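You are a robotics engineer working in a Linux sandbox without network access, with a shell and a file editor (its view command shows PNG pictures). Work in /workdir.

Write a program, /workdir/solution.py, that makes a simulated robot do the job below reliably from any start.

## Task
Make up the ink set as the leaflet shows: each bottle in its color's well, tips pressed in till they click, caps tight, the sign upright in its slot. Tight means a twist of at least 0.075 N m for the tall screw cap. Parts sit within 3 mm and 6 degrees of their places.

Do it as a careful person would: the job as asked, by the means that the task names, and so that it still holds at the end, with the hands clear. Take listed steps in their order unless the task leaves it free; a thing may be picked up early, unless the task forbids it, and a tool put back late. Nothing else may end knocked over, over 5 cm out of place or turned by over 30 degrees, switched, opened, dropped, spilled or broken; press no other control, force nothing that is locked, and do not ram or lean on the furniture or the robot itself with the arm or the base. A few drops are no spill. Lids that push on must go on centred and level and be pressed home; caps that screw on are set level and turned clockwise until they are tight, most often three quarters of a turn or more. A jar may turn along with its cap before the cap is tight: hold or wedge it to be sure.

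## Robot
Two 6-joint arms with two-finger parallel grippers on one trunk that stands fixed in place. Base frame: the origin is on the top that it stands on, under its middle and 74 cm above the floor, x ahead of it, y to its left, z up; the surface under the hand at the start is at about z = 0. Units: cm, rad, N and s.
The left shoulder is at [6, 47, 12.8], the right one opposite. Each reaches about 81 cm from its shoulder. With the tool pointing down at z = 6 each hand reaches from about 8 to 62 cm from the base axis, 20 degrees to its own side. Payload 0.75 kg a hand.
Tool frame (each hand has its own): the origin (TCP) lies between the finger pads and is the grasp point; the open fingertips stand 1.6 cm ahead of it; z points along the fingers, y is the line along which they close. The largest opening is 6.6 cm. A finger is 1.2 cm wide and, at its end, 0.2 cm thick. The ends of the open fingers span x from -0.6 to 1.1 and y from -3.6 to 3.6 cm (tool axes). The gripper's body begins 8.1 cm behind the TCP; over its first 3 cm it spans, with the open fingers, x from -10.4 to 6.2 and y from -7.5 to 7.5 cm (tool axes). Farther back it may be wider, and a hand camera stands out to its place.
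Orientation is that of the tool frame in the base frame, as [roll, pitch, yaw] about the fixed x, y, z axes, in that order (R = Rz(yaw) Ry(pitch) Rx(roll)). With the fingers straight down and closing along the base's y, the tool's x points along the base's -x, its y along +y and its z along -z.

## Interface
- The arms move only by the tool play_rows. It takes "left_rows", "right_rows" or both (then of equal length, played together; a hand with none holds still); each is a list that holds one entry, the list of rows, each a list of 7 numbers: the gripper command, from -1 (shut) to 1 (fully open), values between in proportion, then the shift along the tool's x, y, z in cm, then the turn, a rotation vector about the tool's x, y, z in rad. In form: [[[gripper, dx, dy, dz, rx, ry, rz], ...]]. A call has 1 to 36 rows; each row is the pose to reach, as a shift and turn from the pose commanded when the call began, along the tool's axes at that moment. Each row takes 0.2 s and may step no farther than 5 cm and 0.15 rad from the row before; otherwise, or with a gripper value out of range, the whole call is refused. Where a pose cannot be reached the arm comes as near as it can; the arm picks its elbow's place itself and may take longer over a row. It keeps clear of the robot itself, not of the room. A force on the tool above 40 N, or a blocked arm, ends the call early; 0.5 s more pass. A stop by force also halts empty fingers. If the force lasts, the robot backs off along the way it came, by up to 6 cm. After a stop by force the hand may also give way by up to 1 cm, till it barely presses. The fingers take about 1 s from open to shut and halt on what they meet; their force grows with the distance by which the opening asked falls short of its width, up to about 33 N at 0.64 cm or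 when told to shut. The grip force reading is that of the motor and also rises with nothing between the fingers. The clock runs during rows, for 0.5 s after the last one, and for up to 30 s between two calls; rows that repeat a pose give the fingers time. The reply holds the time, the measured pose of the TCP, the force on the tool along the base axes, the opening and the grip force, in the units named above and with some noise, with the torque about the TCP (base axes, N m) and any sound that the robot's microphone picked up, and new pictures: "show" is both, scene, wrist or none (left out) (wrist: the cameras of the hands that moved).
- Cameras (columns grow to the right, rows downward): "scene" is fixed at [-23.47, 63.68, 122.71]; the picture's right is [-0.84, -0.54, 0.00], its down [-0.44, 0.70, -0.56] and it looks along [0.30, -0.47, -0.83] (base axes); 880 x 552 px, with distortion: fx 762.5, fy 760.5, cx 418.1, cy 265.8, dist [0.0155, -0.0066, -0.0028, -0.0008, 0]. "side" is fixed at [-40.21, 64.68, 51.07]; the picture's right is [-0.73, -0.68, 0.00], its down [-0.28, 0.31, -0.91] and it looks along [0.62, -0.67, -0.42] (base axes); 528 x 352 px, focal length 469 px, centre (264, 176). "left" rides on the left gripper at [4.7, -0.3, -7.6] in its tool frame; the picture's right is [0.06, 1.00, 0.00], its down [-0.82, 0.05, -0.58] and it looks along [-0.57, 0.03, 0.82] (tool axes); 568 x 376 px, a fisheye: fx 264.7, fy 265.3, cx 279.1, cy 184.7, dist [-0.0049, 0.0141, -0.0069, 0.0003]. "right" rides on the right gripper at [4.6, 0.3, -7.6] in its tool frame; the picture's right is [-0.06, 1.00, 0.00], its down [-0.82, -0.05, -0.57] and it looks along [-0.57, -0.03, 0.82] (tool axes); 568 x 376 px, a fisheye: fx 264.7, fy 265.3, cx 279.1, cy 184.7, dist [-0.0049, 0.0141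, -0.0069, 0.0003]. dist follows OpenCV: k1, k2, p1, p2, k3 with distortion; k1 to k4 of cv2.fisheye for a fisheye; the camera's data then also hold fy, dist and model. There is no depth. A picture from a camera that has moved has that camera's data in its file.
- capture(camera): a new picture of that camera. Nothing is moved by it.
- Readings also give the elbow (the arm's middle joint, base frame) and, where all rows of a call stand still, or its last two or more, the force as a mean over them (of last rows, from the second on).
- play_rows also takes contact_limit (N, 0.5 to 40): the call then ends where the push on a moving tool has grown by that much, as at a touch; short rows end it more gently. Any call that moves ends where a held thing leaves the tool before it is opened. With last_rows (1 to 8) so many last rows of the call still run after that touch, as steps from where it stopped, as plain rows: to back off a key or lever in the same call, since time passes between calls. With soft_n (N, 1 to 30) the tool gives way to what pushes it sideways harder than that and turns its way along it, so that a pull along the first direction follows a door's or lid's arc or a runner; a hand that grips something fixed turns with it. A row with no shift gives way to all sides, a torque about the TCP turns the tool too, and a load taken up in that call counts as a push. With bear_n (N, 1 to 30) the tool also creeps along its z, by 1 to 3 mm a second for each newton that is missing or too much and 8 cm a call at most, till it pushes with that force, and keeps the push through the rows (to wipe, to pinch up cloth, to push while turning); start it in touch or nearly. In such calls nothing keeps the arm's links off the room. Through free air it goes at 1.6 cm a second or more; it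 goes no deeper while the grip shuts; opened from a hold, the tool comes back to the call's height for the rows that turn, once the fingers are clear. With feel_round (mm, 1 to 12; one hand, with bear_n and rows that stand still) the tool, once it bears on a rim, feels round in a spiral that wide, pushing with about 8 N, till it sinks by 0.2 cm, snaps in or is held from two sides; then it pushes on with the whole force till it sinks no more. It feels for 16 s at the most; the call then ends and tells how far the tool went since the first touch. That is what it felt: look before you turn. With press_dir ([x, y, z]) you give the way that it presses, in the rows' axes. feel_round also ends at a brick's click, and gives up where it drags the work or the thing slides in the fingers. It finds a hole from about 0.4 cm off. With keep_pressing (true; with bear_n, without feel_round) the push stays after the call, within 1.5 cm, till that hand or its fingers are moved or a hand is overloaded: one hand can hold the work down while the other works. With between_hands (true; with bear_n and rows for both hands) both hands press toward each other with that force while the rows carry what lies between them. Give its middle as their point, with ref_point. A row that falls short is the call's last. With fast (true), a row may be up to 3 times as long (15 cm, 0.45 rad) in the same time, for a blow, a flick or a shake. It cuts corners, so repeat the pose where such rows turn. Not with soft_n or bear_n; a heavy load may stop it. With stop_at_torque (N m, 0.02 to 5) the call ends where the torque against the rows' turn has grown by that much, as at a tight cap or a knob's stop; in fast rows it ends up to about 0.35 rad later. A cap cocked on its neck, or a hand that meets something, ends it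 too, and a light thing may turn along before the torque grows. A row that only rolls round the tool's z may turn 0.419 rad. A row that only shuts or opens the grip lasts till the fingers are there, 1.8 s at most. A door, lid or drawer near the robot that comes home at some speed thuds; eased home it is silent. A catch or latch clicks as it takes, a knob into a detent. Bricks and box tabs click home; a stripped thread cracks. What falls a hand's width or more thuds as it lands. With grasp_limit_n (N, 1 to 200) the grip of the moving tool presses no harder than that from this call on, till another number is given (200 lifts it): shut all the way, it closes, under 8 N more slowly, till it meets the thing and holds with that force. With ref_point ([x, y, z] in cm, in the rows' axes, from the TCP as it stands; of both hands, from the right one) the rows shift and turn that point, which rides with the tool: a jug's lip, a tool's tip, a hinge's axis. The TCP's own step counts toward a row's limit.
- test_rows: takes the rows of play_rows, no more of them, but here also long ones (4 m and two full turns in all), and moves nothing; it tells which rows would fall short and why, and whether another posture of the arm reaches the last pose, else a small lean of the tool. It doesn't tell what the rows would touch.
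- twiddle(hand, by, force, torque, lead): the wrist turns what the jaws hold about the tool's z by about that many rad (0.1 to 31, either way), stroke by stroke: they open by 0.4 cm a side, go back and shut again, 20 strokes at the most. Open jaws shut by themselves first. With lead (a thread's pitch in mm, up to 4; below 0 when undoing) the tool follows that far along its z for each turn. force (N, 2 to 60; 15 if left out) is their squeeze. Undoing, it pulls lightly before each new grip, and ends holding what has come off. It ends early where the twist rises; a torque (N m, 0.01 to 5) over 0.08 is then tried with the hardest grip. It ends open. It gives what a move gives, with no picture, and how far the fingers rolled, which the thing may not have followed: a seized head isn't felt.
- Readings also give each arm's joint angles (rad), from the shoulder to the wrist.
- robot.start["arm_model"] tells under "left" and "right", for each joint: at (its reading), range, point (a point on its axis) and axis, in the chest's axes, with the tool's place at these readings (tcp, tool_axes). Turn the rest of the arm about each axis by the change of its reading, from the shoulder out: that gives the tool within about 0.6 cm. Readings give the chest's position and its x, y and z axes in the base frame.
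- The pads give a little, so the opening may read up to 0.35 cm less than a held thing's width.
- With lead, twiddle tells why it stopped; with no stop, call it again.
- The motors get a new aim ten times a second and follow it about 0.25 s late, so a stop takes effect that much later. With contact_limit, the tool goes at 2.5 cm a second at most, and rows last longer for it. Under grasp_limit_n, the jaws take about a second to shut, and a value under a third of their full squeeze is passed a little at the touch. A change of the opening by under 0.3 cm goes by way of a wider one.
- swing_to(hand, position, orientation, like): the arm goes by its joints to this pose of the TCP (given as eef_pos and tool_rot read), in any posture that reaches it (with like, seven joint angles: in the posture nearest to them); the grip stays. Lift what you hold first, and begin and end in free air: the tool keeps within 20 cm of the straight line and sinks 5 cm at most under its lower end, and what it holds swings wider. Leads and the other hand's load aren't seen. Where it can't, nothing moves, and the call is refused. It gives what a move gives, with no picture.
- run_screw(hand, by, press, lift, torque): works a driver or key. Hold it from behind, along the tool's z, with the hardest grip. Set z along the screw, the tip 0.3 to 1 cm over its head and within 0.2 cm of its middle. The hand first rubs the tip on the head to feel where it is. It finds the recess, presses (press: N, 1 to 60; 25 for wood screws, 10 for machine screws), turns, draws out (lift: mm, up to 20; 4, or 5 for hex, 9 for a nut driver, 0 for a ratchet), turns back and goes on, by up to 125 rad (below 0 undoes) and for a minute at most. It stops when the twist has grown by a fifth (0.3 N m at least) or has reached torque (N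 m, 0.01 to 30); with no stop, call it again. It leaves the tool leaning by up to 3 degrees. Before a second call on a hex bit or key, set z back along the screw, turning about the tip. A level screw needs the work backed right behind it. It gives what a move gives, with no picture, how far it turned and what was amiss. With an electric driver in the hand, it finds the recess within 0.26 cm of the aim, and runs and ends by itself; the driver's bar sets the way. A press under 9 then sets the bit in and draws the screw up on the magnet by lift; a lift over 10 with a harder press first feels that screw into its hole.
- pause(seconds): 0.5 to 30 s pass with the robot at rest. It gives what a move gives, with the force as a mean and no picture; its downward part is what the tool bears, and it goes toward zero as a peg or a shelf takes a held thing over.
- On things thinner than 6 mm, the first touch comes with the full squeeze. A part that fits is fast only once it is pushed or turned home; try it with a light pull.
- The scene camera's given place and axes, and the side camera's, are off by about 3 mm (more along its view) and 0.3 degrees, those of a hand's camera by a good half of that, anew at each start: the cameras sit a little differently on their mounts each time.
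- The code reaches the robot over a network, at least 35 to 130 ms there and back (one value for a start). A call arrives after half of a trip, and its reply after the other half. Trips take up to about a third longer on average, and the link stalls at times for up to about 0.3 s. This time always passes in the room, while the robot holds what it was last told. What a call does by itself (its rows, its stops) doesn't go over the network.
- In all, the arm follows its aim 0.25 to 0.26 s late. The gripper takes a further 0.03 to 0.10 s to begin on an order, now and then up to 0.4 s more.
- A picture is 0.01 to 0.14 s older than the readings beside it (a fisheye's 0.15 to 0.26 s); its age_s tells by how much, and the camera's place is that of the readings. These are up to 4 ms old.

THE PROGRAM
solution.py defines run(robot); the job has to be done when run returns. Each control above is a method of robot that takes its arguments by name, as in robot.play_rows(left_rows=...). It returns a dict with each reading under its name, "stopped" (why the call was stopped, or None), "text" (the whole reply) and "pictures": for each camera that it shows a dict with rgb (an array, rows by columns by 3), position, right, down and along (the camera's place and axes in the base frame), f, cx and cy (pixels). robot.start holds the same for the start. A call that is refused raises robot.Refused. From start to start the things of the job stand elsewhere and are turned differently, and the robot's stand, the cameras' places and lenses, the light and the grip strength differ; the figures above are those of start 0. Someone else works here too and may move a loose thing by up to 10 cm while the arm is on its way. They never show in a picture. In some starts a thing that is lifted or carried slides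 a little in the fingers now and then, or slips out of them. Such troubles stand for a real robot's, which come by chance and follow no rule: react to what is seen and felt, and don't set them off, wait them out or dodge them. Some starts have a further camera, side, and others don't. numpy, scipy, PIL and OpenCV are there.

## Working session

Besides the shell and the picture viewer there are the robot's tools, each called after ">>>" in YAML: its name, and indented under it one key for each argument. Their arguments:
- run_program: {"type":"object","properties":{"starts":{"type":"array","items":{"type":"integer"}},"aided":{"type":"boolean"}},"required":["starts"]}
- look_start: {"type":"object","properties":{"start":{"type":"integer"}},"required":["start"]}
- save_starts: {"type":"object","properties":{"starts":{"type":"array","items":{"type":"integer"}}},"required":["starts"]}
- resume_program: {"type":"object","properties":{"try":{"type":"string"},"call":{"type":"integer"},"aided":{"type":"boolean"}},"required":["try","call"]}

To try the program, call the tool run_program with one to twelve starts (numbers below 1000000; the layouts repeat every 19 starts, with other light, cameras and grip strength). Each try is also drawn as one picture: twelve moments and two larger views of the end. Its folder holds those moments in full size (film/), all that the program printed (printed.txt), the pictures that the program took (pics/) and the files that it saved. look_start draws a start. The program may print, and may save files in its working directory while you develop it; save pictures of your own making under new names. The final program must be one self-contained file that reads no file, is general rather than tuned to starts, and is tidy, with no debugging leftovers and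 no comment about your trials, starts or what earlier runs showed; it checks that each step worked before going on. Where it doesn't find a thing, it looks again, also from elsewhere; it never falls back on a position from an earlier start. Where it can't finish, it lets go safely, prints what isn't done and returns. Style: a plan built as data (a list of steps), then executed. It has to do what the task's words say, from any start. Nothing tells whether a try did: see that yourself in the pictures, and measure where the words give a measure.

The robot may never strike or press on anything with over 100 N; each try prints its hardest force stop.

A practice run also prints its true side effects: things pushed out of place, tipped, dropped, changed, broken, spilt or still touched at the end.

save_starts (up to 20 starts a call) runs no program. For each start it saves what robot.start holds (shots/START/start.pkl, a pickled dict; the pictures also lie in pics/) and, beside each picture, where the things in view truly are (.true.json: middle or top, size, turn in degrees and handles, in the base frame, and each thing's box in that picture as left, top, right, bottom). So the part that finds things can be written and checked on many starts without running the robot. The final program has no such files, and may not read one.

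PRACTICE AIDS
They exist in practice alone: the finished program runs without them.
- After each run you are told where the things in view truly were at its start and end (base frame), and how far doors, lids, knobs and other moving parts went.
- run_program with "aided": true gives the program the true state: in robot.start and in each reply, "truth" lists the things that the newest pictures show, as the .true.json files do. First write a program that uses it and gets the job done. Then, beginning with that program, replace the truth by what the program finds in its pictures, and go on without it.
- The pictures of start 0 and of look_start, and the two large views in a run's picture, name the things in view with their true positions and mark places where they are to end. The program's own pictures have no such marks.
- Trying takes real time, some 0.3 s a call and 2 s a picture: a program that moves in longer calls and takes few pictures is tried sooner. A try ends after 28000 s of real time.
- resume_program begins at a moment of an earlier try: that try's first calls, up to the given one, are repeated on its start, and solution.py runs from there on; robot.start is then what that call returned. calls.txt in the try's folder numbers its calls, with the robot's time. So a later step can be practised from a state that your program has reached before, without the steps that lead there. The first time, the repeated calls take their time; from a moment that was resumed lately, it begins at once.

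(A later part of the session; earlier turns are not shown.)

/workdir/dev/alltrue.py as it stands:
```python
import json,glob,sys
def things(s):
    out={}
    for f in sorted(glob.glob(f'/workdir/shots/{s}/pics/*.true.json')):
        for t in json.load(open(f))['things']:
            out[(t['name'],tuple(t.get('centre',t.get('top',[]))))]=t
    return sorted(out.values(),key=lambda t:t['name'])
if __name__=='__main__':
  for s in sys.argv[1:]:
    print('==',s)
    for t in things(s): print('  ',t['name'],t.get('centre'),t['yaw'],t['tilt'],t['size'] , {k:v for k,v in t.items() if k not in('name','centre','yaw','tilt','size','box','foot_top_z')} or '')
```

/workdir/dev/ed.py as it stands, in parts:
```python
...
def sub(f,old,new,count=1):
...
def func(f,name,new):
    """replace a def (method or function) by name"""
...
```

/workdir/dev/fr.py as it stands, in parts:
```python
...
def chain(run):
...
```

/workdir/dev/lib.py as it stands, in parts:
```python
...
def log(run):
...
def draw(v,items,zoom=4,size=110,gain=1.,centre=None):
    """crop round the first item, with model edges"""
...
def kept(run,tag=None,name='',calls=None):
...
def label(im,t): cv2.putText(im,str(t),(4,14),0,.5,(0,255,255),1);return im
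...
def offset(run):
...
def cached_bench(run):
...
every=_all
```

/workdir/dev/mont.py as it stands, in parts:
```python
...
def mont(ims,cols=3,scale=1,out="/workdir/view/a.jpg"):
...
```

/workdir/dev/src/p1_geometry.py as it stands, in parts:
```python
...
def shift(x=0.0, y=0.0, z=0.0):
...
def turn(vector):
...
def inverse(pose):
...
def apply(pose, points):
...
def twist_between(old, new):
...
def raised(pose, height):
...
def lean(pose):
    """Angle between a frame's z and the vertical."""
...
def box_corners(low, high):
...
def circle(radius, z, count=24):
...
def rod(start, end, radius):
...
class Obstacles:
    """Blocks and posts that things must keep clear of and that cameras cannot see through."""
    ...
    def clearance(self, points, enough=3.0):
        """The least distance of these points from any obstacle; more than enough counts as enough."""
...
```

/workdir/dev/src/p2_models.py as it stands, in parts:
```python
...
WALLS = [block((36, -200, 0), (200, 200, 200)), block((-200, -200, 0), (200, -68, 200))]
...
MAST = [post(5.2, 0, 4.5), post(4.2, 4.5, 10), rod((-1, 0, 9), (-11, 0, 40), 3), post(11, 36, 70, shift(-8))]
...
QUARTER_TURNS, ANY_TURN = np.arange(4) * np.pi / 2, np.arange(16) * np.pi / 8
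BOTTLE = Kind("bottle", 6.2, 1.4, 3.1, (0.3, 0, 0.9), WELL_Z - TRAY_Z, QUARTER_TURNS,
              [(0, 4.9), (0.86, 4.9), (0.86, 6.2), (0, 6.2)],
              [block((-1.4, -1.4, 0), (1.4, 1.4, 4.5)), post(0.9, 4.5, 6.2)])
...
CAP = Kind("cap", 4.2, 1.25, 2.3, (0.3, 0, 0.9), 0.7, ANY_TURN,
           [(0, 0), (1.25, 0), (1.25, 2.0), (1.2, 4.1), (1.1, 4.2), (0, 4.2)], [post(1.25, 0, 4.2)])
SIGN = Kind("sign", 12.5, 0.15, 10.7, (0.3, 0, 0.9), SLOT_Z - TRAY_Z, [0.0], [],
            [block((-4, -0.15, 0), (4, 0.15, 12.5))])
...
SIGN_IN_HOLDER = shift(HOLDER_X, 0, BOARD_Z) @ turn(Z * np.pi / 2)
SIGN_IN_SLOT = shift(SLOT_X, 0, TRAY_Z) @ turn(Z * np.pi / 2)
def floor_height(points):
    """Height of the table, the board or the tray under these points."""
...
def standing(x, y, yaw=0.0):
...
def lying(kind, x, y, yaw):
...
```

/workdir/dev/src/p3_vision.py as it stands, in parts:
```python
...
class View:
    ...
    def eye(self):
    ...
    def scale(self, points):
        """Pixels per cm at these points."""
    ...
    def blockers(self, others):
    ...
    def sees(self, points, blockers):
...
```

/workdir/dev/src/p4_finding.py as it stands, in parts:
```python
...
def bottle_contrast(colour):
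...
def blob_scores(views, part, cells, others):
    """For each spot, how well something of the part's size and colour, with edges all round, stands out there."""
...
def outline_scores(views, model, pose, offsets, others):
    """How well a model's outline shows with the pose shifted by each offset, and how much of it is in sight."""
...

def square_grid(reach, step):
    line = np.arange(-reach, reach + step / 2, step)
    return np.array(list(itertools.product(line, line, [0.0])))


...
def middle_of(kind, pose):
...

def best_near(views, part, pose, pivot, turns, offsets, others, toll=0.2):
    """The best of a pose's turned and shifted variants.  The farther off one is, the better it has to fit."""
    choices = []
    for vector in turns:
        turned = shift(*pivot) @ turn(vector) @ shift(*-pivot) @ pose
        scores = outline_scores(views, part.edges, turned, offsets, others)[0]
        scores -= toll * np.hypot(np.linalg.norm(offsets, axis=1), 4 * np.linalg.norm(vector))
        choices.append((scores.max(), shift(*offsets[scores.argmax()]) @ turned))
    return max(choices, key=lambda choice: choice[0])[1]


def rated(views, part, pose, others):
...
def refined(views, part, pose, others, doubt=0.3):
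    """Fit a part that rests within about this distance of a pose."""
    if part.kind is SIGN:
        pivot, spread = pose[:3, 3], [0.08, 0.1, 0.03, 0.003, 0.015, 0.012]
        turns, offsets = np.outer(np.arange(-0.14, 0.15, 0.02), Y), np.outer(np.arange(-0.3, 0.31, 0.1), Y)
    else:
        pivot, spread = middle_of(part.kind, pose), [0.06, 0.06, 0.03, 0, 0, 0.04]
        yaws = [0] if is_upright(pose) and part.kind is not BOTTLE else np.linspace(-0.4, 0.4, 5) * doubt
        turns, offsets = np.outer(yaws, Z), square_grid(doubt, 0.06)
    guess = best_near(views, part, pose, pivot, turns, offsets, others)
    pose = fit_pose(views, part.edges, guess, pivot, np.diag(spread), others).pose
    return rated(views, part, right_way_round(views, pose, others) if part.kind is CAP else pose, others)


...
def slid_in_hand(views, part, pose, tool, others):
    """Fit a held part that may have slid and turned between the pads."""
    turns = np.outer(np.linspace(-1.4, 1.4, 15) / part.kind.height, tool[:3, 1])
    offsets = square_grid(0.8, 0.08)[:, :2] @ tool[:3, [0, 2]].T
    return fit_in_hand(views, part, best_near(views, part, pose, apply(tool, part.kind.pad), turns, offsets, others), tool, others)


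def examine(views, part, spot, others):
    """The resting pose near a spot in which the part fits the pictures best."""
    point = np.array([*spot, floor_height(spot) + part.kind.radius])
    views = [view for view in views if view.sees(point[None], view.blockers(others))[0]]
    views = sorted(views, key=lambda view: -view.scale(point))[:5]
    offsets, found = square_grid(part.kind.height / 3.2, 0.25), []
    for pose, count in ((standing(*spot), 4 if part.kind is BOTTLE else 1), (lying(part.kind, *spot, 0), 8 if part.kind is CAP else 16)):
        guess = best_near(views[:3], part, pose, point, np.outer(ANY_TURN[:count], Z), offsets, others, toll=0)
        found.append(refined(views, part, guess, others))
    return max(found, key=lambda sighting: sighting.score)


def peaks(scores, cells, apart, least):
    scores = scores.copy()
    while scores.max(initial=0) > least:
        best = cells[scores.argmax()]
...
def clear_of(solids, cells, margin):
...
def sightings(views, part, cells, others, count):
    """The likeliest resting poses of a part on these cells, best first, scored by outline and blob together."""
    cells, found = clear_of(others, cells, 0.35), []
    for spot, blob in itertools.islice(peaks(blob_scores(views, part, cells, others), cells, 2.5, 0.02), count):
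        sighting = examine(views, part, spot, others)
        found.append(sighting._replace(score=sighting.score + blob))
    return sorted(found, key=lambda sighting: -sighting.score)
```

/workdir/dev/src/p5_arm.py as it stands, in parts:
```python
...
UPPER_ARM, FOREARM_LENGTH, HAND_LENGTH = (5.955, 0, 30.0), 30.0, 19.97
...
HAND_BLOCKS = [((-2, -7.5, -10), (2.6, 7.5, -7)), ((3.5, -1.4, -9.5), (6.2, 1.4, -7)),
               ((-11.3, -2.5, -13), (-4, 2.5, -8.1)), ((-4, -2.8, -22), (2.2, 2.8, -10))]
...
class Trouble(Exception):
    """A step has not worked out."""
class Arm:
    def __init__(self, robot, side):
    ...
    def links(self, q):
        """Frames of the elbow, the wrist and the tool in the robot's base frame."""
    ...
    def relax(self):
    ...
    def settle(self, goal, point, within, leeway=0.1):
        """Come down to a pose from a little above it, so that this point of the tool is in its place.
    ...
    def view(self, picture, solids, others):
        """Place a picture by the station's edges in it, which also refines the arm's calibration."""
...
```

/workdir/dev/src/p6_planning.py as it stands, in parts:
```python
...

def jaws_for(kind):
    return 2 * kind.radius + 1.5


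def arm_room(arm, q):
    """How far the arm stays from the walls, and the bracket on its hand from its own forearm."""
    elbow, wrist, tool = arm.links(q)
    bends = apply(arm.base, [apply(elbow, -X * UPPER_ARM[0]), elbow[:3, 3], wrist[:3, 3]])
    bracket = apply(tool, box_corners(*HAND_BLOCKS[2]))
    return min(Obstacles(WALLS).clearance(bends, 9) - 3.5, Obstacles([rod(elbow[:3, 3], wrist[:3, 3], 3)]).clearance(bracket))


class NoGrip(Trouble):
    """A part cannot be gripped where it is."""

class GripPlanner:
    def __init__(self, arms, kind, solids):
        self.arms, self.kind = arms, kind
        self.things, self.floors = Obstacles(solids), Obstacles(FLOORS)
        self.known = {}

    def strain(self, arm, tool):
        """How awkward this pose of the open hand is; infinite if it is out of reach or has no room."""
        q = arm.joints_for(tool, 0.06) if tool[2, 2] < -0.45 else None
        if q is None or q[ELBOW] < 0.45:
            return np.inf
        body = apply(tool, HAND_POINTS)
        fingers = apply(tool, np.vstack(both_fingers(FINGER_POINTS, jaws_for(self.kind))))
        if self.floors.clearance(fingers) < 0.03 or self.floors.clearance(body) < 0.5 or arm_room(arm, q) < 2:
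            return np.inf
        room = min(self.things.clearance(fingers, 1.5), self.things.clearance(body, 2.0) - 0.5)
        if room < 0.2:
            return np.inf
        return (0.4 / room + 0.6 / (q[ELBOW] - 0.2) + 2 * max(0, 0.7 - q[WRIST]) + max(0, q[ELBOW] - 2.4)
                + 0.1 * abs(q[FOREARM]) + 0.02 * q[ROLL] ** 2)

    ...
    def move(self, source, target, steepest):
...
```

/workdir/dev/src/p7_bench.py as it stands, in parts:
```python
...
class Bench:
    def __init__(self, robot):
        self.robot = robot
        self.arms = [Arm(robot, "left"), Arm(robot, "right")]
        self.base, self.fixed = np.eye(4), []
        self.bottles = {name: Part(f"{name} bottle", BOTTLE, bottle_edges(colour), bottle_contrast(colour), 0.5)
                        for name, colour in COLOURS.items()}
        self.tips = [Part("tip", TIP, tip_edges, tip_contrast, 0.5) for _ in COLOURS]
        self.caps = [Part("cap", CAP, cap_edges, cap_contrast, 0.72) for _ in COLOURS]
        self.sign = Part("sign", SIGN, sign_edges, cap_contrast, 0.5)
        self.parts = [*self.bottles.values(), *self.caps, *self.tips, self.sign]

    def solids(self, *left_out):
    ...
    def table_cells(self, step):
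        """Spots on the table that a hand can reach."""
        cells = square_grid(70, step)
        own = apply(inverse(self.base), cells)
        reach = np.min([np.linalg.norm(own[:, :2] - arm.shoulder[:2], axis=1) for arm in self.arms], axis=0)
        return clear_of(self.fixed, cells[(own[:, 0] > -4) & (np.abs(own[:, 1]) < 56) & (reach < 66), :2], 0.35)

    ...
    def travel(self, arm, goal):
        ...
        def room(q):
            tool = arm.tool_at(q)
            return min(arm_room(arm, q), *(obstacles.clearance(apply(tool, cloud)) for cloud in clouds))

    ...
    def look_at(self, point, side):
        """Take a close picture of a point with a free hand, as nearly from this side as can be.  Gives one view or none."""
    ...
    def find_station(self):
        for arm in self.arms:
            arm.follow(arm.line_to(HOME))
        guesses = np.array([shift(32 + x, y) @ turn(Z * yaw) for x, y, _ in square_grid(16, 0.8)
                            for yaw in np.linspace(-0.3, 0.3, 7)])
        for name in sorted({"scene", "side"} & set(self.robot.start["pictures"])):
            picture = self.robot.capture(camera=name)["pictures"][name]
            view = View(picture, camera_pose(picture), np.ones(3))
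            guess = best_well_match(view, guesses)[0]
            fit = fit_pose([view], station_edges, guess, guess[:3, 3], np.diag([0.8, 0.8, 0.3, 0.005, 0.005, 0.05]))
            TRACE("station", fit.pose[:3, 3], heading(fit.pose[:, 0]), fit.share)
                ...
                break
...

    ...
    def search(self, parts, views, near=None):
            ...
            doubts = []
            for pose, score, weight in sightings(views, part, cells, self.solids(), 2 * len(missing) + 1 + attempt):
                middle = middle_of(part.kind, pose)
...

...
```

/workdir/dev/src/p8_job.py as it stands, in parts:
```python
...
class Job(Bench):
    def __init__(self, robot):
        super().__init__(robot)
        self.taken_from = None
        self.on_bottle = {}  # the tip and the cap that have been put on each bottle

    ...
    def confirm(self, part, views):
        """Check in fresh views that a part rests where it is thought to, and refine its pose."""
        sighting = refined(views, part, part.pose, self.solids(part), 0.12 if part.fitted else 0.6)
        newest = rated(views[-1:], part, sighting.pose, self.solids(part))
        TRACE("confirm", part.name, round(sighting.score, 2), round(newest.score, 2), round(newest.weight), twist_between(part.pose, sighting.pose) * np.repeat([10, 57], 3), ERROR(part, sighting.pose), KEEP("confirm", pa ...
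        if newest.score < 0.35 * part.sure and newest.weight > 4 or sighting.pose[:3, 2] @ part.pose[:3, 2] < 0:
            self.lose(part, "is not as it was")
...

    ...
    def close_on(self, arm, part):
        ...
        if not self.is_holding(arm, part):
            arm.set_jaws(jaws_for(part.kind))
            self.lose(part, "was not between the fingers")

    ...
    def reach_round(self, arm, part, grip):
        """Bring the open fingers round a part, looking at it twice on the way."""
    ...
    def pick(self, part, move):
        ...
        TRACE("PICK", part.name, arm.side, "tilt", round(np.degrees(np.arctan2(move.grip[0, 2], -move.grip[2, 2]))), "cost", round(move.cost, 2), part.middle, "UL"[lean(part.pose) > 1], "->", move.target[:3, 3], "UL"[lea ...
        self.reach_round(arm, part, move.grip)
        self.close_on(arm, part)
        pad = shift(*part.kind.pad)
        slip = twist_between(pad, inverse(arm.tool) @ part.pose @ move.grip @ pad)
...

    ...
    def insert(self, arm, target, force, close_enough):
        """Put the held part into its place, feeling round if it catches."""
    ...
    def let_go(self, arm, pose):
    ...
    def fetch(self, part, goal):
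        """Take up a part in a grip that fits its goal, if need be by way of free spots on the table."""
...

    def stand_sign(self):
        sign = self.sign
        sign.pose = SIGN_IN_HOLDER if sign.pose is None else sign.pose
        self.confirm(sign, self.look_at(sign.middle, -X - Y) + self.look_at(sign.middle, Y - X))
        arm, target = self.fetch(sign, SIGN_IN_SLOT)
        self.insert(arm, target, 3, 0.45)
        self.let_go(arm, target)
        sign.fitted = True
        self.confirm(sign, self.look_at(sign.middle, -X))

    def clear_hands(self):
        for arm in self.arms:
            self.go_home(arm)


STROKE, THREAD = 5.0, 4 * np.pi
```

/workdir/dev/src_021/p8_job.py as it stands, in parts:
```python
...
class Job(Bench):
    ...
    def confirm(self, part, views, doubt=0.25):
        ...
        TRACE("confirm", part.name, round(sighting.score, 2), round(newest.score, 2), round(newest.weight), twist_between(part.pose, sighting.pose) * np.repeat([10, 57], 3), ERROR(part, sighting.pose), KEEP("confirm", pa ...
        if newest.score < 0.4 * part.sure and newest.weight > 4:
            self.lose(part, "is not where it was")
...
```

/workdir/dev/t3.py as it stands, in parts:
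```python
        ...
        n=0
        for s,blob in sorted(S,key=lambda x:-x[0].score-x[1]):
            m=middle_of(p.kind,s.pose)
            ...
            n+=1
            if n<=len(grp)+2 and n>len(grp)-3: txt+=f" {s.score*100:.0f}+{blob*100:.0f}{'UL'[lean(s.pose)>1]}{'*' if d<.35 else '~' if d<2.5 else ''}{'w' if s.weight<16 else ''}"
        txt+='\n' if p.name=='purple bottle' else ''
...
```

```bash
cd /workdir/dev; cat > e9.py <<'E'
from ed import *
func('p4','best_near','''
def best_near(views, part, pose, pivot, turns, offsets, others, toll=0.2):
    """The best of a pose's shifted and then turned variants.  The farther off one is, the better it has to fit."""
    choices = []
    for vector in turns:
        swing = shift(*pivot) @ turn(vector) @ shift(*-pivot)
        scores = outline_scores(views, part.edges, swing @ pose, offsets @ swing[:3, :3].T, others)[0]
        scores -= toll * np.hypot(np.linalg.norm(offsets, axis=1), 4 * np.linalg.norm(vector))
        choices.append((scores.max(), swing @ shift(*offsets[scores.argmax()]) @ pose))
    return max(choices, key=lambda choice: choice[0])[1]
''')
func('p4','square_grid','''
def flat_grid(reach_x, reach_y, step):
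    return np.array(list(itertools.product(*(np.arange(-reach, reach + step / 2, step) for reach in (reach_x, reach_y, 0)))))
''')
sub('p4','square_grid(doubt, 0.06)','flat_grid(doubt, doubt, 0.06)');sub('p4','square_grid(0.8, 0.08)','flat_grid(0.8, 0.8, 0.08)')
sub('p4','np.outer(np.arange(-0.3, 0.31, 0.1), Y)','flat_grid(0, 0.3, 0.1)')
sub('p7','square_grid(70, step)','flat_grid(60, 60, step)');sub('p7','square_grid(16, 0.8)','flat_grid(16, 16, 0.8)')
func('p4','examine','''
def examine(views, part, spot, others):
    """The resting pose near a spot in which the part fits the pictures best."""
    kind, found = part.kind, []
    point = np.array([*spot, floor_height(spot) + kind.radius])
    views = [view for view in views if view.sees(point[None], view.blockers(others))[0]]
    views = sorted(views, key=lambda view: -view.scale(point))[:5]
    ways = [(standing(*spot), 4 if kind is BOTTLE else 1, kind.radius),
            (lying(kind, *spot, 0), 8 if kind is CAP else 16, kind.height / 2)]
    for (pose, count, reach), level in itertools.product(ways, np.unique(floor_height(point + circle(1.2, 0)))):
        guess = best_near(views[:3], part, raised(pose, level - floor_height(spot)), point, np.outer(ANY_TURN[:count], Z),
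                          flat_grid(reach + 0.3, kind.radius, 0.25), others, toll=0)
        found.append(refined(views, part, guess, others))
    return max(found, key=lambda sighting: sighting.score)
''')
sub('p4',"sighting.score + blob)","sighting.score + blob / 2)")
sub('p7',"bottle_contrast(colour), 0.5)","bottle_contrast(colour), 0.4)");sub('p7',"tip_contrast, 0.5)","tip_contrast, 0.43)");sub('p7',"cap_contrast, 0.72)","cap_contrast, 0.66)")
sub('p8',"0.35 * part.sure","0.4 * part.sure")
sub('p7',"(own[:, 0] > -4) & (np.abs(own[:, 1]) < 56) & (reach < 66)","(own[:, 0] > -2) & (np.abs(own[:, 1]) < 53) & (reach < 66)")
func('p6','arm_room','''
def arm_room(arm, q):
    """How far the arm stays from the walls and the mast, and the bracket on its hand from its own forearm."""
    elbow, wrist, tool = arm.links(q)
    forearm = np.linspace(elbow[:3, 3], wrist[:3, 3], 8)
    bends = apply(arm.base, [apply(elbow, -X * UPPER_ARM[0]), *forearm])
    bracket = apply(tool, box_corners(*HAND_BLOCKS[2]))
    return min(Obstacles(WALLS).clearance(bends, 9) - 3.5, Obstacles(MAST).clearance(forearm, 9) - 4,
               Obstacles([rod(forearm[0], forearm[-1], 3)]).clearance(bracket))
''')
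sub('p6','''    def __init__(self, arms, kind, solids):
        self.arms, self.kind = arms, kind''','''    def __init__(self, arms, kind, solids, failed):
        self.arms, self.kind, self.failed = arms, kind, failed''')
sub('p6','''        return (0.4 / room + 0.6''','''        repeats = sum(np.linalg.norm(twist_between(old, tool) / np.repeat([2, 0.45], 3)) < 1 for old in self.failed)
        return (2 * repeats + 0.4 / room + 0.6''')
sub('p8',"self.solids(part))\n            move","self.solids(part), self.failed_grips)\n            move")
sub('p8',"        self.taken_from = None\n","        self.taken_from, self.failed_grips = None, []\n")
sub('p8','''        self.reach_round(arm, part, move.grip)
        self.close_on(arm, part)
''','''        self.failed_grips.append(move.source @ move.grip)
        self.reach_round(arm, part, move.grip)
        self.close_on(arm, part)
        self.failed_grips.pop()
''')
func('p6','jaws_for','''
def jaws_for(kind):
    return 3.0 if kind is SIGN else 2 * kind.radius + 1.5
''')
func('p8','stand_sign','''
    def stand_sign(self):
        sign = self.sign
        if sign.fitted:  # it leans in its slot
            arm, sign.pose, _ = self.grip_from_above
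''')
func('p8','stand_sign','''
    def stand_sign(self):
        sign = self.sign
        if not sign.fitted:
            views = self.look_at(middle_of(SIGN, SIGN_IN_HOLDER), -X - Y) + self.look_at(middle_of(SIGN, SIGN_IN_HOLDER), Y - X)
            sign.pose = max((refined(views, sign, pose, self.solids(sign)) for pose in (SIGN_IN_HOLDER, SIGN_IN_SLOT)),
                            key=lambda sighting: sighting.score).pose
            self.confirm(sign, views)
        arm, target = self.fetch(sign, SIGN_IN_SLOT)
        self.insert(arm, target, 3, 0.45)
        arm.relax()
        arm.settle(target @ inverse(arm.held), SIGN.pad, 0.05, leeway=0.6)
        self.let_go(arm, target)
        sign.fitted = True
        self.confirm(sign, self.look_at(sign.middle, -X - Y))
        if lean(sign.pose) > 0.035:
            raise Trouble("the sign leans")
''')
E
python3 e9.py; python3 build.py most=6 secs=3000; sed -i 's/-x\[0\].score-x\[1\]/-x[0].score-x[1]\/2/; s/{s.score\*100:.0f}+{blob\*100:.0f}/{s.score*100+blob*50:.0f}/' t3.py;  python3 t3.py 0 > o1.txt & python3 t3.py 1 > o2.txt; wait; cat o1.txt o2.txt | tr -d '\n' | sed 's/02[01]_start/\n/g'
```

```text
1758 lines

19 red: 67L* ora: 92U* yel: 72U* gre: 59U* blu: 68U* pur: 56U* cap: 83L* 83U 73L* 61Uw 29Uw tip: 57L* 51U* 48U* 28L 25L 57 s
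21 red: 84U* ora: 69U* yel: 69U* gre: 59U* 15U blu: 62U* 26U pur: 59U* cap: 75L* 57Uw 35Lw 29L 25L tip: 64U* 62U* 43L* 34L 32L 48 s
24 red: 69U* ora: 76U* yel: 69U* gre: 53U* blu: 47U* 21U pur: 61U* cap: 82L 82U 79U* 23Lw tip: 58U* 53L* 44U* 23L 20L 57 s
28 red: 61U* ora: 91U* yel: 74U* gre: 59U* blu: 23U pur: 56U* cap: 79U* 73U* 69U 34U tip: 59L* 47U 47U* 31L 31L 60 s
32 red: 64U* ora: 72U* yel: 74U* gre: 65U* blu: 68L*w pur: 62U* cap: 79U 73U 39Lw tip: 58U 57U* 52U* 34L 31L 56 s
0 red: 78L* ora: 89U* yel: 69U* gre: 53U* blu: 61U* 23U pur: cap: 86U 81L* 77L* 63Uw 29U tip: 55L* 48U* 46U* 29L 27L 43 s
8 red: 77U* ora: 73U* yel: 78U* gre: 59U* blu: 65U* pur: 62U* cap: 80U 78U* 73U* 43Lw 33Lw tip: 53U* 50U* 43U* 31L 24L 40 s
20 red: 78U* ora: 74U* yel: 84U* 18U gre: 54U* blu: 59L* 23U pur: 67L* cap: 88U* 85U 81U* 34Lw 31Lw tip: 53U* 48L* 36U~ 35L 17L~ 55 s
22 red: 67U* ora: 83U* yel: 69U* gre: 41L* blu: 62U* pur: 50L* 17U cap: 86U* 83U 80U 37Lw tip: 47U* 42U~ 41U* 25L 20L 56 s
26 red: 62U* 14L ora: 91U* yel: 82U* gre: 64U* blu: 69U* 26U pur: 56U* cap: 84U 84U 82U* 35Lw 33Lw tip: 51U 46Lw 44U* 42U* 36Lw 54 s
29 red: 70U* ora: 90U* yel: 68U* gre: 62U* blu: 64U* 23U 18U pur: 57U* cap: 89L* 89L* 85U 34Lw 33Lw tip: 53U 45U* 43U* 33Lw 25L 61 s
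37 red: 73L* ora: 50L* yel: 67L* gre: 59U* blu: 58U* pur: 62U* cap: 81L* 79U* tip: 65U* 57U* 53U* 31Uw 28L 57 s
3 red: 70U* ora: 80U* yel: 77U* gre: 49L* 16U blu: 63U* 22U pur: 63L* cap: 88U* 87U 80U 35Lw tip: 40U* 37U* 34U* 29L 29L 40 s
```

```bash
cd /workdir/dev; cat > t6.py <<'E'
from lib import *
ims=[]
for r,nm in (('020_start28','blue'),('021_start0','purple'),('020_start20','tip'),('020_start22','tip'),('020_start26','tip')):
    b,T=cached_bench(r);p=b.bottles.get(nm,b.tips[0]);others=b.solids();cells=clear_of(others,b.table_cells(.4),.35)
    for spot,blob in itertools.islice(peaks(blob_scores(b.views,p,cells,others),cells,2.5,.02),9 if nm=='tip' else 5):
        s=examine(b.views,p,spot,others);m=middle_of(p.kind,s.pose);t=min((t for t in T if nm in t[0]),key=lambda t:np.linalg.norm(t[1]-m))
        if nm!='tip' or (np.linalg.norm(m-t[1])>.3 and s.score+blob/2>.33): print(r,nm,spot,round(blob,2),round(s.score,2),round(s.weight),m,t[1])
E
python3 t6.py
```

```text
020_start28 blue [1.2 0.4] 0.14 0.16 47 [ 2.771 -0.537  6.303] [-7.8 26.7  4.3]
020_start28 blue [4.4 2.4] 0.14 0.1 35 [3.506 1.514 4.61 ] [-7.8 26.7  4.3]
020_start28 blue [ 4.4 -2.4] 0.14 0.13 44 [ 3.755 -1.759  4.619] [-7.8 26.7  4.3]
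020_start28 blue [-8.  25.6] 0.11 0.5 40 [-7.818 26.686  4.33 ] [-7.8 26.7  4.3]
020_start28 blue [-8. 30.] 0.07 0.06 40 [-9.474 29.219  2.616] [-7.8 26.7  4.3]
021_start0 purple [ 4.4 -9.6] 0.11 0.24 4 [ 4.045 -6.252  2.596] [-10.7   5.6   4.3]
021_start0 purple [ 1.2 -6.8] 0.1 0.24 30 [ 4.468 -7.036  4.597] [-10.7   5.6   4.3]
021_start0 purple [ 2.4 -4.4] 0.09 0.14 41 [ 2.767 -6.564  4.617] [-10.7   5.6   4.3]
021_start0 purple [-11.6   5.2] 0.08 0.47 38 [-10.687   5.63    4.312] [-10.7   5.6   4.3]
021_start0 purple [-12.4   7.6] 0.06 0.13 42 [-10.533   4.776   2.599] [-10.7   5.6   4.3]
020_start20 tip [-11.2   2.4] 0.43 0.43 41 [-10.813   2.714   2.822] [-14.  -14.8   2.8]
020_start20 tip [-14.  -15.2] 0.26 0.23 38 [-13.49  -14.881   2.8  ] [-14.  -14.8   2.8]
020_start22 tip [  3.2 -21.2] 0.37 0.47 39 [  3.119 -21.209   2.811] [ 18.6 -27.2   1.6]
020_start22 tip [-14.4   3.6] 0.37 0.23 42 [-13.737   3.797   2.81 ] [-14.1   3.5   2.8]
020_start22 tip [ 2.8 39.6] 0.34 0.25 20 [ 3.126 39.729  0.748] [-14.1   3.5   2.8]
020_start26 tip [15.6 -8.8] 0.33 0.34 35 [15.884 -8.477  2.802] [ 18.5 -27.6   1.6]
```

```bash
cd /workdir/dev; cat > e10.py <<'E'
from ed import *
sub('p4',"clear_of(others, cells, 0.35), []","clear_of(others, cells, 0.7 * part.kind.radius), []")
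sub('p4',"flat_grid(reach + 0.3, kind.radius, 0.25)","flat_grid(reach + 0.3, kind.radius, kind.radius / 5)")
sub('p7',"2 * len(missing) + 1 + attempt","len(missing) + 3 + attempt")
E
python3 e10.py; python3 build.py most=6 secs=3000
```

```text
1758 lines
```

>>> run_program:
  starts: [57,59,60,67]
  aided: true

```text
start 57: the program ran to its end; ended at 755 s after 473 calls; force stops 0; side effects: none; picture: runs/027_start57/film.png
truly, at the start (base frame, cm): square red bottle middle [6.7, 27.1, 1.4], turned -142.0 degrees; square orange bottle middle [32.2, 17.0, 4.3], turned 25.0 degrees; square yellow bottle middle [14.8, 12.3, 4.3], turned 62.0 degrees; square green bottle middle [41.6, 13.0, 4.3], turned -118.0 degrees; square blue bottle middle [32.1, 34.8, 3.1], turned 109.0 degrees; square purple bottle middle [18.7, 5.6, 4.3], turned -162.0 degrees; rainbow sign middle [43.7, 0.0, 7.5], turned -90.0 degrees; dropper tip middle [52.4, -30.7, 0.7], turned -84.0 degrees; tall screw cap middle [27.8, -35.3, 1.2], turned 179.0 degrees; dropper tip middle [38.4, -26.9, 2.8], turned 88.0 degrees; tall screw cap middle [15.2, 0.4, 3.3], turned 111.0 degrees; dropper tip middle [16.3, -13.9, 2.8], turned -81.0 degrees; tall screw cap middle [17.8, -35.1, 1.2], turned 11.0 degrees; dropper tip middle [13.7, 7.8, 2.8], turned 30.0 degrees; tall screw cap middle [43.8, -14.2, 3.3], turned -12.0 degrees; dropper tip middle [41.9, -34.3, 1.6], turned -55.0 degrees
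truly, at the end (base frame, cm): square red bottle middle [25.8, 7.2, 6.3], turned 180.0 degrees; square orange bottle middle [25.8, 0.2, 6.3], turned 0.0 degrees; square yellow bottle middle [25.8, -6.9, 6.3], turned 90.0 degrees; square green bottle middle [32.6, 7.2, 6.3], turned 179.0 degrees; square blue bottle middle [32.6, 0.1, 6.3], turned 90.0 degrees; square purple bottle middle [32.5, -6.9, 6.3], turned -90.0 degrees; rainbow sign middle [43.4, 0.0, 7.4], turned -90.0 degrees; dropper tip middle [25.8, 0.2, 10.3], turned -63.0 degrees; tall screw cap middle [27.8, -35.3, 1.2], turned 179.0 degrees; dropper tip middle [32.6, 0.1, 10.3], turned 112.0 degrees; tall screw cap middle [15.2, 0.4, 3.3], turned 111.0 degrees; dropper tip middle [16.3, -13.9, 2.8], turned -81.0 degrees; tall screw cap middle [17.8, -35.1, 1.2], turned 11.0 degrees; dropper tip middle [32.6, 7.1, 10.3], turned 53.0 degrees; tall screw cap middle [43.8, -14.2, 3.3], turned -12.0 degrees; dropper tip middle [32.5, -6.9, 10.3], turned -11.0 degrees
purple bottle in its well: the purple bottle does not go in
blue tip clicked in: the tip is not as it was
yellow tip clicked in: there is no tip within reach
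yellow tip clicked in: there is no tip within reach
yellow tip clicked in: there is no tip within reach
yellow tip clicked in: there is no tip within reach
ABORTED
real 739 cpu 126 calls 473

start 59: the program ran to its end; ended at 703 s after 430 calls; force stops 0; side effects: none; picture: runs/027_start59/film.png
truly, at the start (base frame, cm): square red bottle middle [30.8, 22.0, 4.3], turned 106.0 degrees; square orange bottle middle [5.9, 26.2, 3.1], turned -32.0 degrees; square yellow bottle middle [19.4, 39.2, 3.1], turned 119.0 degrees; square green bottle middle [12.9, 31.6, 4.3], turned -64.0 degrees; square blue bottle middle [27.4, 36.1, 4.3], turned 90.0 degrees; square purple bottle middle [31.4, 40.7, 3.1], turned -156.0 degrees; rainbow sign middle [38.7, 5.0, 7.5], turned -90.0 degrees; dropper tip middle [36.4, -7.5, 2.8], turned 88.0 degrees; tall screw cap middle [19.5, -29.8, 1.2], turned -2.0 degrees; dropper tip middle [35.6, -28.2, 1.6], turned -105.0 degrees; tall screw cap middle [45.5, -19.7, 1.2], turned 80.0 degrees; dropper tip middle [4.0, -25.7, 0.8], turned 91.0 degrees; tall screw cap middle [35.1, -14.8, 3.3], turned -41.0 degrees; dropper tip middle [10.2, 5.6, 2.8], turned -17.0 degrees; tall screw cap middle [5.3, -18.8, 2.1], turned -75.0 degrees; dropper tip middle [13.1, -5.2, 2.8], turned -145.0 degrees
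truly, at the end (base frame, cm): square red bottle middle [20.9, 12.2, 6.3], turned 90.0 degrees; square orange bottle middle [20.9, 5.2, 6.3], turned 0.0 degrees; square yellow bottle middle [20.8, -1.7, 6.3], turned -90.0 degrees; square green bottle middle [27.7, 12.2, 6.3], turned -90.0 degrees; square blue bottle middle [27.7, 5.2, 6.3], turned 0.0 degrees; square purple bottle middle [27.6, -1.8, 6.3], turned 89.0 degrees; rainbow sign middle [38.4, 5.0, 7.4], turned -90.0 degrees; dropper tip middle [27.7, 5.3, 10.3], turned 111.0 degrees; tall screw cap middle [19.5, -29.8, 1.2], turned -2.0 degrees; dropper tip middle [35.6, -28.2, 1.6], turned -105.0 degrees; tall screw cap middle [45.5, -19.7, 1.2], turned 80.0 degrees; dropper tip middle [4.0, -25.7, 0.8], turned 91.0 degrees; tall screw cap middle [35.1, -14.8, 3.3], turned -41.0 degrees; dropper tip middle [27.7, 12.1, 10.3], turned 50.0 degrees; tall screw cap middle [5.3, -18.8, 2.1], turned -75.0 degrees; dropper tip middle [21.0, 12.2, 10.3], turned 171.0 degrees
yellow bottle in its well: the left arm was stopped on its way
yellow bottle in its well: the left arm was stopped on its way
yellow bottle in its well: the left arm was stopped on its way
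purple tip clicked in: the right hand has no clear way
purple tip clicked in: the right hand has no clear way
purple tip clicked in: the right hand has no clear way
ABORTED
real 678 cpu 137 calls 430

start 60: the program ran to its end; ended at 1618 s after 948 calls; force stops 0; side effects: none; picture: runs/027_start60/film.png
truly, at the start (base frame, cm): square red bottle middle [47.5, 13.9, 4.3], turned 2.0 degrees; square orange bottle middle [25.9, 40.1, 3.1], turned 180.0 degrees; square yellow bottle middle [43.4, 35.9, 4.3], turned 9.0 degrees; square green bottle middle [57.3, 38.1, 1.4], turned 3.0 degrees; square blue bottle middle [41.7, 26.5, 4.3], turned 71.0 degrees; square purple bottle middle [36.7, 41.2, 1.4], turned -177.0 degrees; rainbow sign middle [48.7, 5.0, 7.5], turned -90.0 degrees; dropper tip middle [18.4, -12.3, 2.8], turned -174.0 degrees; tall screw cap middle [32.3, -15.5, 3.3], turned 120.0 degrees; dropper tip middle [53.0, -22.2, 1.6], turned 127.0 degrees; tall screw cap middle [49.2, -2.5, 3.3], turned -25.0 degrees; dropper tip middle [16.7, -28.7, 1.6], turned -148.0 degrees; tall screw cap middle [32.9, -31.6, 2.1], turned 39.0 degrees; dropper tip middle [20.3, 8.5, 2.8], turned -169.0 degrees; tall screw cap middle [40.2, -9.0, 3.3], turned 103.0 degrees; dropper tip middle [20.7, -28.1, 1.6], turned 58.0 degrees
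truly, at the end (base frame, cm): square red bottle middle [30.7, 12.2, 6.3], turned 0.0 degrees; square orange bottle middle [30.8, 5.2, 6.3], turned 89.0 degrees; square yellow bottle middle [30.8, -1.8, 6.3], turned -91.0 degrees; square green bottle middle [37.5, 12.2, 6.3], turned -1.0 degrees; square blue bottle middle [37.6, 5.2, 6.3], turned -1.0 degrees; square purple bottle middle [37.6, -1.7, 6.3], turned 89.0 degrees; rainbow sign middle [41.8, 5.3, 9.5], turned -89.0 degrees; dropper tip middle [30.7, 12.2, 10.3], turned -153.0 degrees; tall screw cap middle [37.6, 5.2, 10.3], turned -173.0 degrees; dropper tip middle [30.8, 5.2, 10.3], turned -165.0 degrees; tall screw cap middle [37.5, 12.2, 10.3], turned -26.0 degrees; tall screw cap middle [30.8, -1.8, 10.3], turned 105.0 degrees; dropper tip middle [37.5, 12.2, 10.3], turned -148.0 degrees; tall screw cap middle [30.7, 12.2, 10.3], turned 79.0 degrees; dropper tip middle [37.6, -1.7, 10.3], turned -143.0 degrees; tall screw cap middle [37.6, -1.7, 10.3], turned 70.0 degrees
sign in its slot: the sign leans
sign in its slot: the sign leans
real 1587 cpu 143 calls 948

start 67: the program ran to its end; ended at 1619 s after 1039 calls; force stops 0; side effects: none; picture: runs/027_start67/film.png
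truly, at the start (base frame, cm): square red bottle middle [43.7, 40.8, 3.1], turned -115.0 degrees; square orange bottle middle [21.0, -9.6, 4.3], turned -93.0 degrees; square yellow bottle middle [33.1, 29.4, 4.3], turned 32.0 degrees; square green bottle middle [34.2, 34.6, 4.3], turned -85.0 degrees; square blue bottle middle [20.1, 19.6, 4.3], turned 117.0 degrees; square purple bottle middle [14.8, 30.1, 4.3], turned 135.0 degrees; rainbow sign middle [43.7, 5.0, 7.5], turned -90.0 degrees; dropper tip middle [8.6, 12.8, 1.6], turned 29.0 degrees; tall screw cap middle [47.9, -29.5, 1.2], turned -157.0 degrees; dropper tip middle [14.3, 7.6, 2.8], turned 51.0 degrees; tall screw cap middle [26.6, -14.3, 3.3], turned 103.0 degrees; dropper tip middle [15.2, 1.4, 2.8], turned -9.0 degrees; tall screw cap middle [50.5, -22.8, 1.2], turned -94.0 degrees; dropper tip middle [21.7, -31.3, 1.6], turned 72.0 degrees; tall screw cap middle [39.5, -23.1, 3.3], turned 86.0 degrees; dropper tip middle [45.9, -15.0, 2.8], turned 82.0 degrees
truly, at the end (base frame, cm): square red bottle middle [25.9, 12.1, 6.3], turned 179.0 degrees; square orange bottle middle [25.9, 5.1, 6.3], turned -91.0 degrees; square yellow bottle middle [25.9, -1.9, 6.3], turned -1.0 degrees; square green bottle middle [32.7, 12.2, 6.3], turned -92.0 degrees; square blue bottle middle [32.7, 5.2, 6.3], turned 90.0 degrees; square purple bottle middle [32.7, -1.8, 6.3], turned -91.0 degrees; rainbow sign middle [36.9, 5.1, 9.5], turned -90.0 degrees; tall screw cap middle [25.9, -1.9, 10.3], turned -137.0 degrees; tall screw cap middle [25.9, 12.1, 10.3], turned 79.0 degrees; tall screw cap middle [25.9, 5.1, 10.3], turned 22.0 degrees; dropper tip middle [25.9, -1.9, 10.3], turned 93.0 degrees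; tall screw cap middle [32.7, -1.8, 10.3], turned 107.0 degrees; dropper tip middle [25.9, 5.1, 10.4], turned 102.0 degrees; tall screw cap middle [32.7, 12.2, 10.3], turned -124.0 degrees; dropper tip middle [32.7, -1.8, 10.3], turned 27.0 degrees; tall screw cap middle [32.7, 5.2, 10.3], turned 98.0 degrees
yellow bottle in its well: the yellow bottle does not go in
yellow bottle in its well: the yellow bottle does not go in
orange cap tight: the cap is not as it was
real 1579 cpu 140 calls 1039
```

View /workdir/runs/027_start60/film.png

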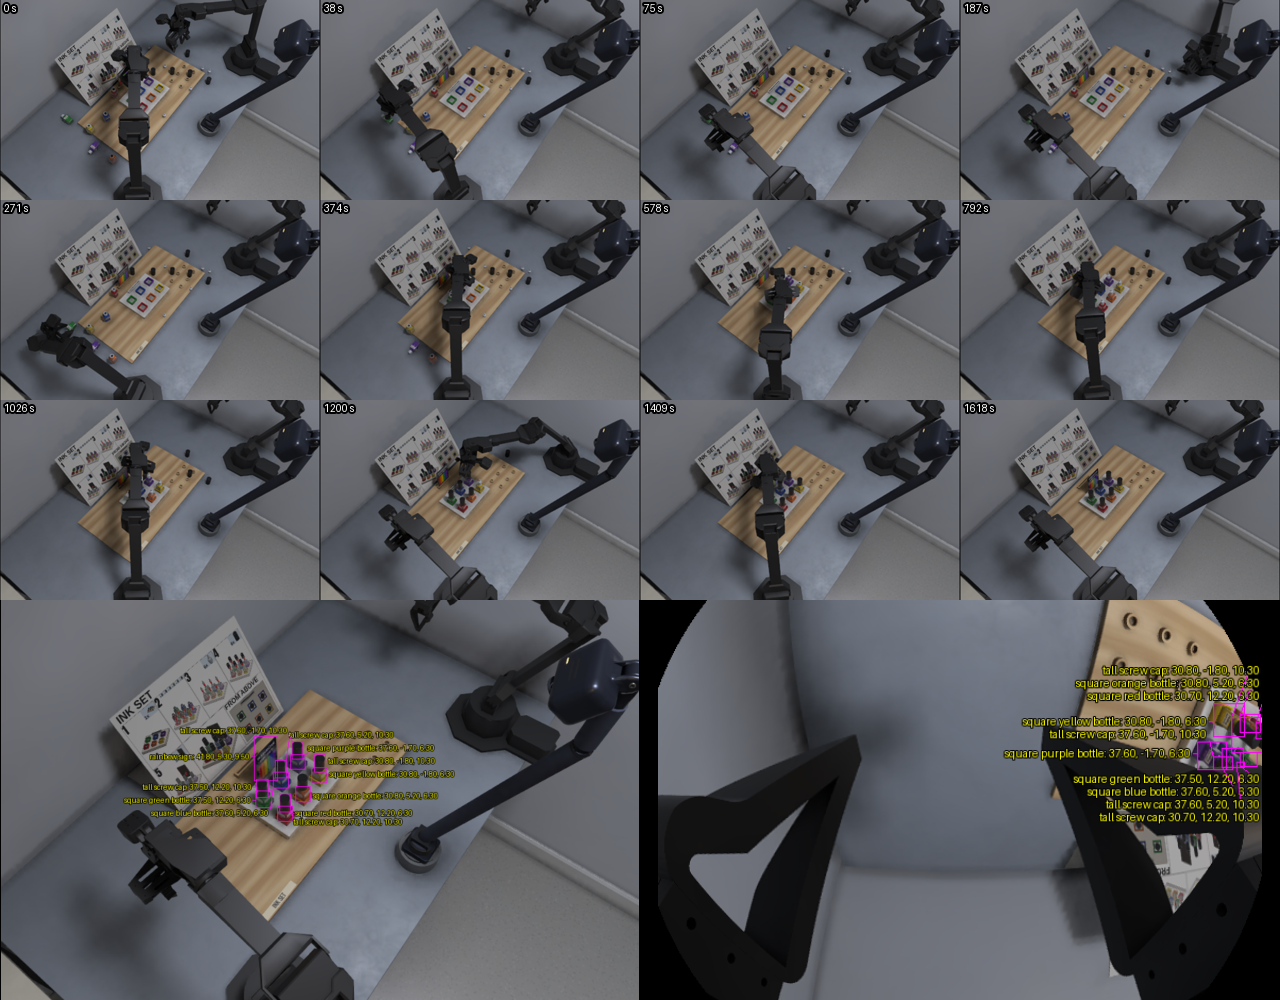

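```bash
cd /workdir/dev; cat > hist.py <<'E'
from lib import *
r,name=sys.argv[1:3];a,b=map(int,sys.argv[3:5]);off=offset(r);last=None;near=eval(sys.argv[5]) if len(sys.argv)>5 else None
for i,(n,kw,x) in enumerate(every(f'/workdir/runs/{r}/log.pkl')):
    if a<=i<=b:
        c=sorted((tuple((t['centre']-off).round(2).tolist()),t['yaw'],t['tilt']) for t in x.get('truth') or [] if name in t['name'] and (near is None or np.linalg.norm((t['centre']-off)[:2]-near)<6))
        if c and c!=last: print(i,*c);last=c
E
python3 hist.py 027_start60 green 0 2000;python3 alltrue.py 3 | grep -v 'tip\|cap'; grep -h "LOWERED.*bottle" ../runs/027_start60/trace.txt
```

```text
0 ((22.9, 33.1, 1.4), 3.0, 90)
64 ((22.9, 33.3, 1.4), 115.0, 90)
65 ((22.8, 33.3, 6.1), -125.0, 90)
66 ((18.1, 35.7, 5.5), 22.0, 90)
67 ((18.0, 35.7, 5.5), 68.0, 90)
68 ((18.3, 35.7, 3.0), 22.0, 89)
69 ((18.3, 35.7, 3.0), 23.0, 89)
70 ((18.2, 35.7, 2.3), 33.0, 89)
71 ((18.1, 35.7, 2.0), 48.0, 89)
72 ((18.0, 35.7, 1.7), 64.0, 89)
73 ((18.0, 35.7, 1.5), 81.0, 89)
74 ((18.0, 35.7, 1.4), 76.0, 89)
76 ((18.0, 35.7, 1.4), -89.0, 90)
83 ((18.0, 35.7, 1.4), -22.0, 90)
84 ((17.9, 35.7, 6.3), 76.0, 90)
85 ((3.5, 6.8, 12.1), 0.0, 1)
87 ((3.6, 7.1, 9.2), 0.0, 2)
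89 ((3.4, 7.1, 8.5), 0.0, 2)
90 ((3.5, 7.1, 8.3), 0.0, 2)
91 ((3.5, 7.0, 8.0), 0.0, 1)
92 ((3.3, 7.1, 7.8), 0.0, 2)
93 ((3.3, 7.2, 7.7), 0.0, 1)
94 ((3.3, 7.2, 7.7), 0.0, 2)
95 ((3.3, 6.9, 9.1), 0.0, 2)
96 ((3.3, 6.9, 9.2), 0.0, 2)
97 ((3.5, 6.9, 9.0), 0.0, 1)
98 ((3.5, 6.8, 8.7), -1.0, 1)
99 ((3.5, 6.9, 8.5), 0.0, 1)
100 ((3.4, 7.1, 8.0), 0.0, 0)
101 ((3.4, 7.0, 8.0), 0.0, 0)
102 ((3.3, 7.0, 7.7), 0.0, 0)
103 ((3.4, 7.0, 7.3), 0.0, 1)
104 ((3.4, 7.0, 7.1), 0.0, 1)
105 ((3.2, 7.1, 6.6), 1.0, 2)
106 ((3.2, 7.2, 6.3), 1.0, 2)
107 ((3.2, 7.2, 6.4), 0.0, 2)
108 ((3.2, 7.2, 6.3), 1.0, 0)
128 ((3.2, 7.2, 6.3), 0.0, 0)
296 ((3.1, 7.2, 6.3), 0.0, 1)
297 ((3.1, 7.2, 6.3), 0.0, 0)
300 ((3.1, 7.2, 6.3), 0.0, 1)
301 ((3.1, 7.2, 6.3), 0.0, 0)
461 ((3.1, 7.2, 6.3), 0.0, 1)
462 ((3.1, 7.2, 6.3), 0.0, 0)
475 ((3.1, 7.2, 6.3), 0.0, 1)
481 ((3.1, 7.2, 6.4), 0.0, 1)
482 ((3.1, 7.3, 6.3), 0.0, 0)
492 ((3.1, 7.3, 6.3), 0.0, 1)
493 ((3.1, 7.3, 6.4), 0.0, 1)
494 ((3.1, 7.3, 6.3), 1.0, 0)
498 ((3.1, 7.3, 6.3), 0.0, 1)
500 ((3.1, 7.3, 6.3), 1.0, 0)
503 ((3.0, 7.3, 6.3), 0.0, 1)
504 ((3.1, 7.3, 6.3), 0.0, 0)
505 ((3.2, 7.3, 6.3), 0.0, 1)
506 ((3.2, 7.3, 6.3), -2.0, 1)
508 ((3.1, 7.3, 6.3), -1.0, 0)
584 ((3.1, 7.2, 6.3), -1.0, 0)
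== 3
   rainbow sign [48.7, 5.0, 7.5] -90.0 3 [8.0, 0.3, 12.5] 
   square blue bottle [41.7, 26.5, 4.3] 71.0 0 [2.8, 2.8, 6.2] 
   square green bottle [57.3, 38.1, 1.4] 3.0 90 [2.8, 2.8, 6.2] 
   square orange bottle [25.9, 40.1, 3.1] 180.0 0 [2.8, 2.8, 6.2] 
   square purple bottle [36.7, 41.2, 1.4] -177.0 90 [2.8, 2.8, 6.2] 
   square red bottle [47.5, 13.9, 4.3] 2.0 0 [2.8, 2.8, 6.2] 
   square yellow bottle [43.4, 35.9, 4.3] 9.0 0 [2.8, 2.8, 6.2] 
[74 257s] LOWERED green bottle [0. 0. 0.] [-0.37 -2.18 -0.   -0.12 -0.05  0.07]
[93 289s] LOWERED green bottle [0. 0. 0.] [-1.97  0.85 14.4  -0.78  0.78 -0.03]
[106 302s] LOWERED green bottle [0. 0. 0.] [-4.03  2.2   1.11  1.43  1.63  0.46]
[131 334s] LOWERED red bottle [0. 0. 0.] [-2.84  0.54 -0.3   1.82  1.08 -0.33]
[156 366s] LOWERED blue bottle [0. 0. 0.] [ 0.1   1.21 13.14  0.15  0.61  0.01]
[166 376s] LOWERED blue bottle [0. 0. 0.] [-0.77  1.55 12.54 -0.28 -0.11  0.03]
[176 386s] LOWERED blue bottle [0.15 0.   0.  ] [-0.75  1.55  5.6   0.82  0.97  0.01]
[200 418s] LOWERED orange bottle [0. 0. 0.] [-0.73  1.32  1.19  0.83  1.01  0.65]
[223 454s] LOWERED purple bottle [0. 0. 0.] [-0.13  1.18 12.22 -0.39  1.07  0.3 ]
[234 465s] LOWERED purple bottle [0. 0. 0.] [-1.83  1.45 13.58  0.16  1.71  0.44]
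[250 480s] LOWERED purple bottle [0.15 0.   0.  ] [ 0.76  1.33 -0.16  0.81  0.68  0.37]
[276 518s] LOWERED yellow bottle [0. 0. 0.] [-0.37  1.06 -0.1   1.46  0.83 -0.26]
```

```bash
cd /workdir/dev; cat > t6.py <<'E'
from lib import *
import re
r='027_start60';ims=[]
for k in itertools.chain(kept(r,'inhand',calls=(86,88,213,215,216)),kept(r,'confirm','sign')):
    v=k.views[0]
    if len(ims)<4 and k.n not in (86,): ims.append(label(draw(v,[(station_edges,np.eye(4))],zoom=1,size=560,centre=apply(v.pose,Z))[90:470],k.n))
mont(ims,2)
R=[]
for f in glob.glob('/workdir/runs/027*/trace.txt'):
    L=open(f).read().split('\n')
    for a,b in zip(L,L[1:]):
        if 'settle' in a and 'push' in b: R.append([float(x) for x in re.findall(r'\[([^\]]*)\]',b)[1].split()])
R=np.array(R);print(len(R),R.mean(0),R.std(0))
E
python3 t6.py; grep " view " ../runs/027_start60/trace.txt | awk '{print $1,$5,$6}' | awk 'NR%6==0' | tr '\n' ';'
```

```text
115 [-0.031  3.906  0.962  0.151 -1.332  0.   ] [0.538 2.816 2.797 2.289 2.722 1.533]
[15 223 0.73;[28 74 0.69;[44 32 0.94;[57 0 0.0;[86 126 0.64;[120 47 0.31;[148 55 0.36;[190 48 0.45;[216 107 0.58;[264 58 0.46;[291 76 0.49;[332 37 0.33;[364 46 0.34;[419 9 0.27;[453 22 0.33;[515 69 0.55;[567 48 0.44;[621 115 0.55;[653 53 0.4;[703 80 0.34;[746 58 0.5;[792 81 0.42;[826 49 0.59;[851 103 0.58;[904 82 0.42;[947 42 0.53;
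```

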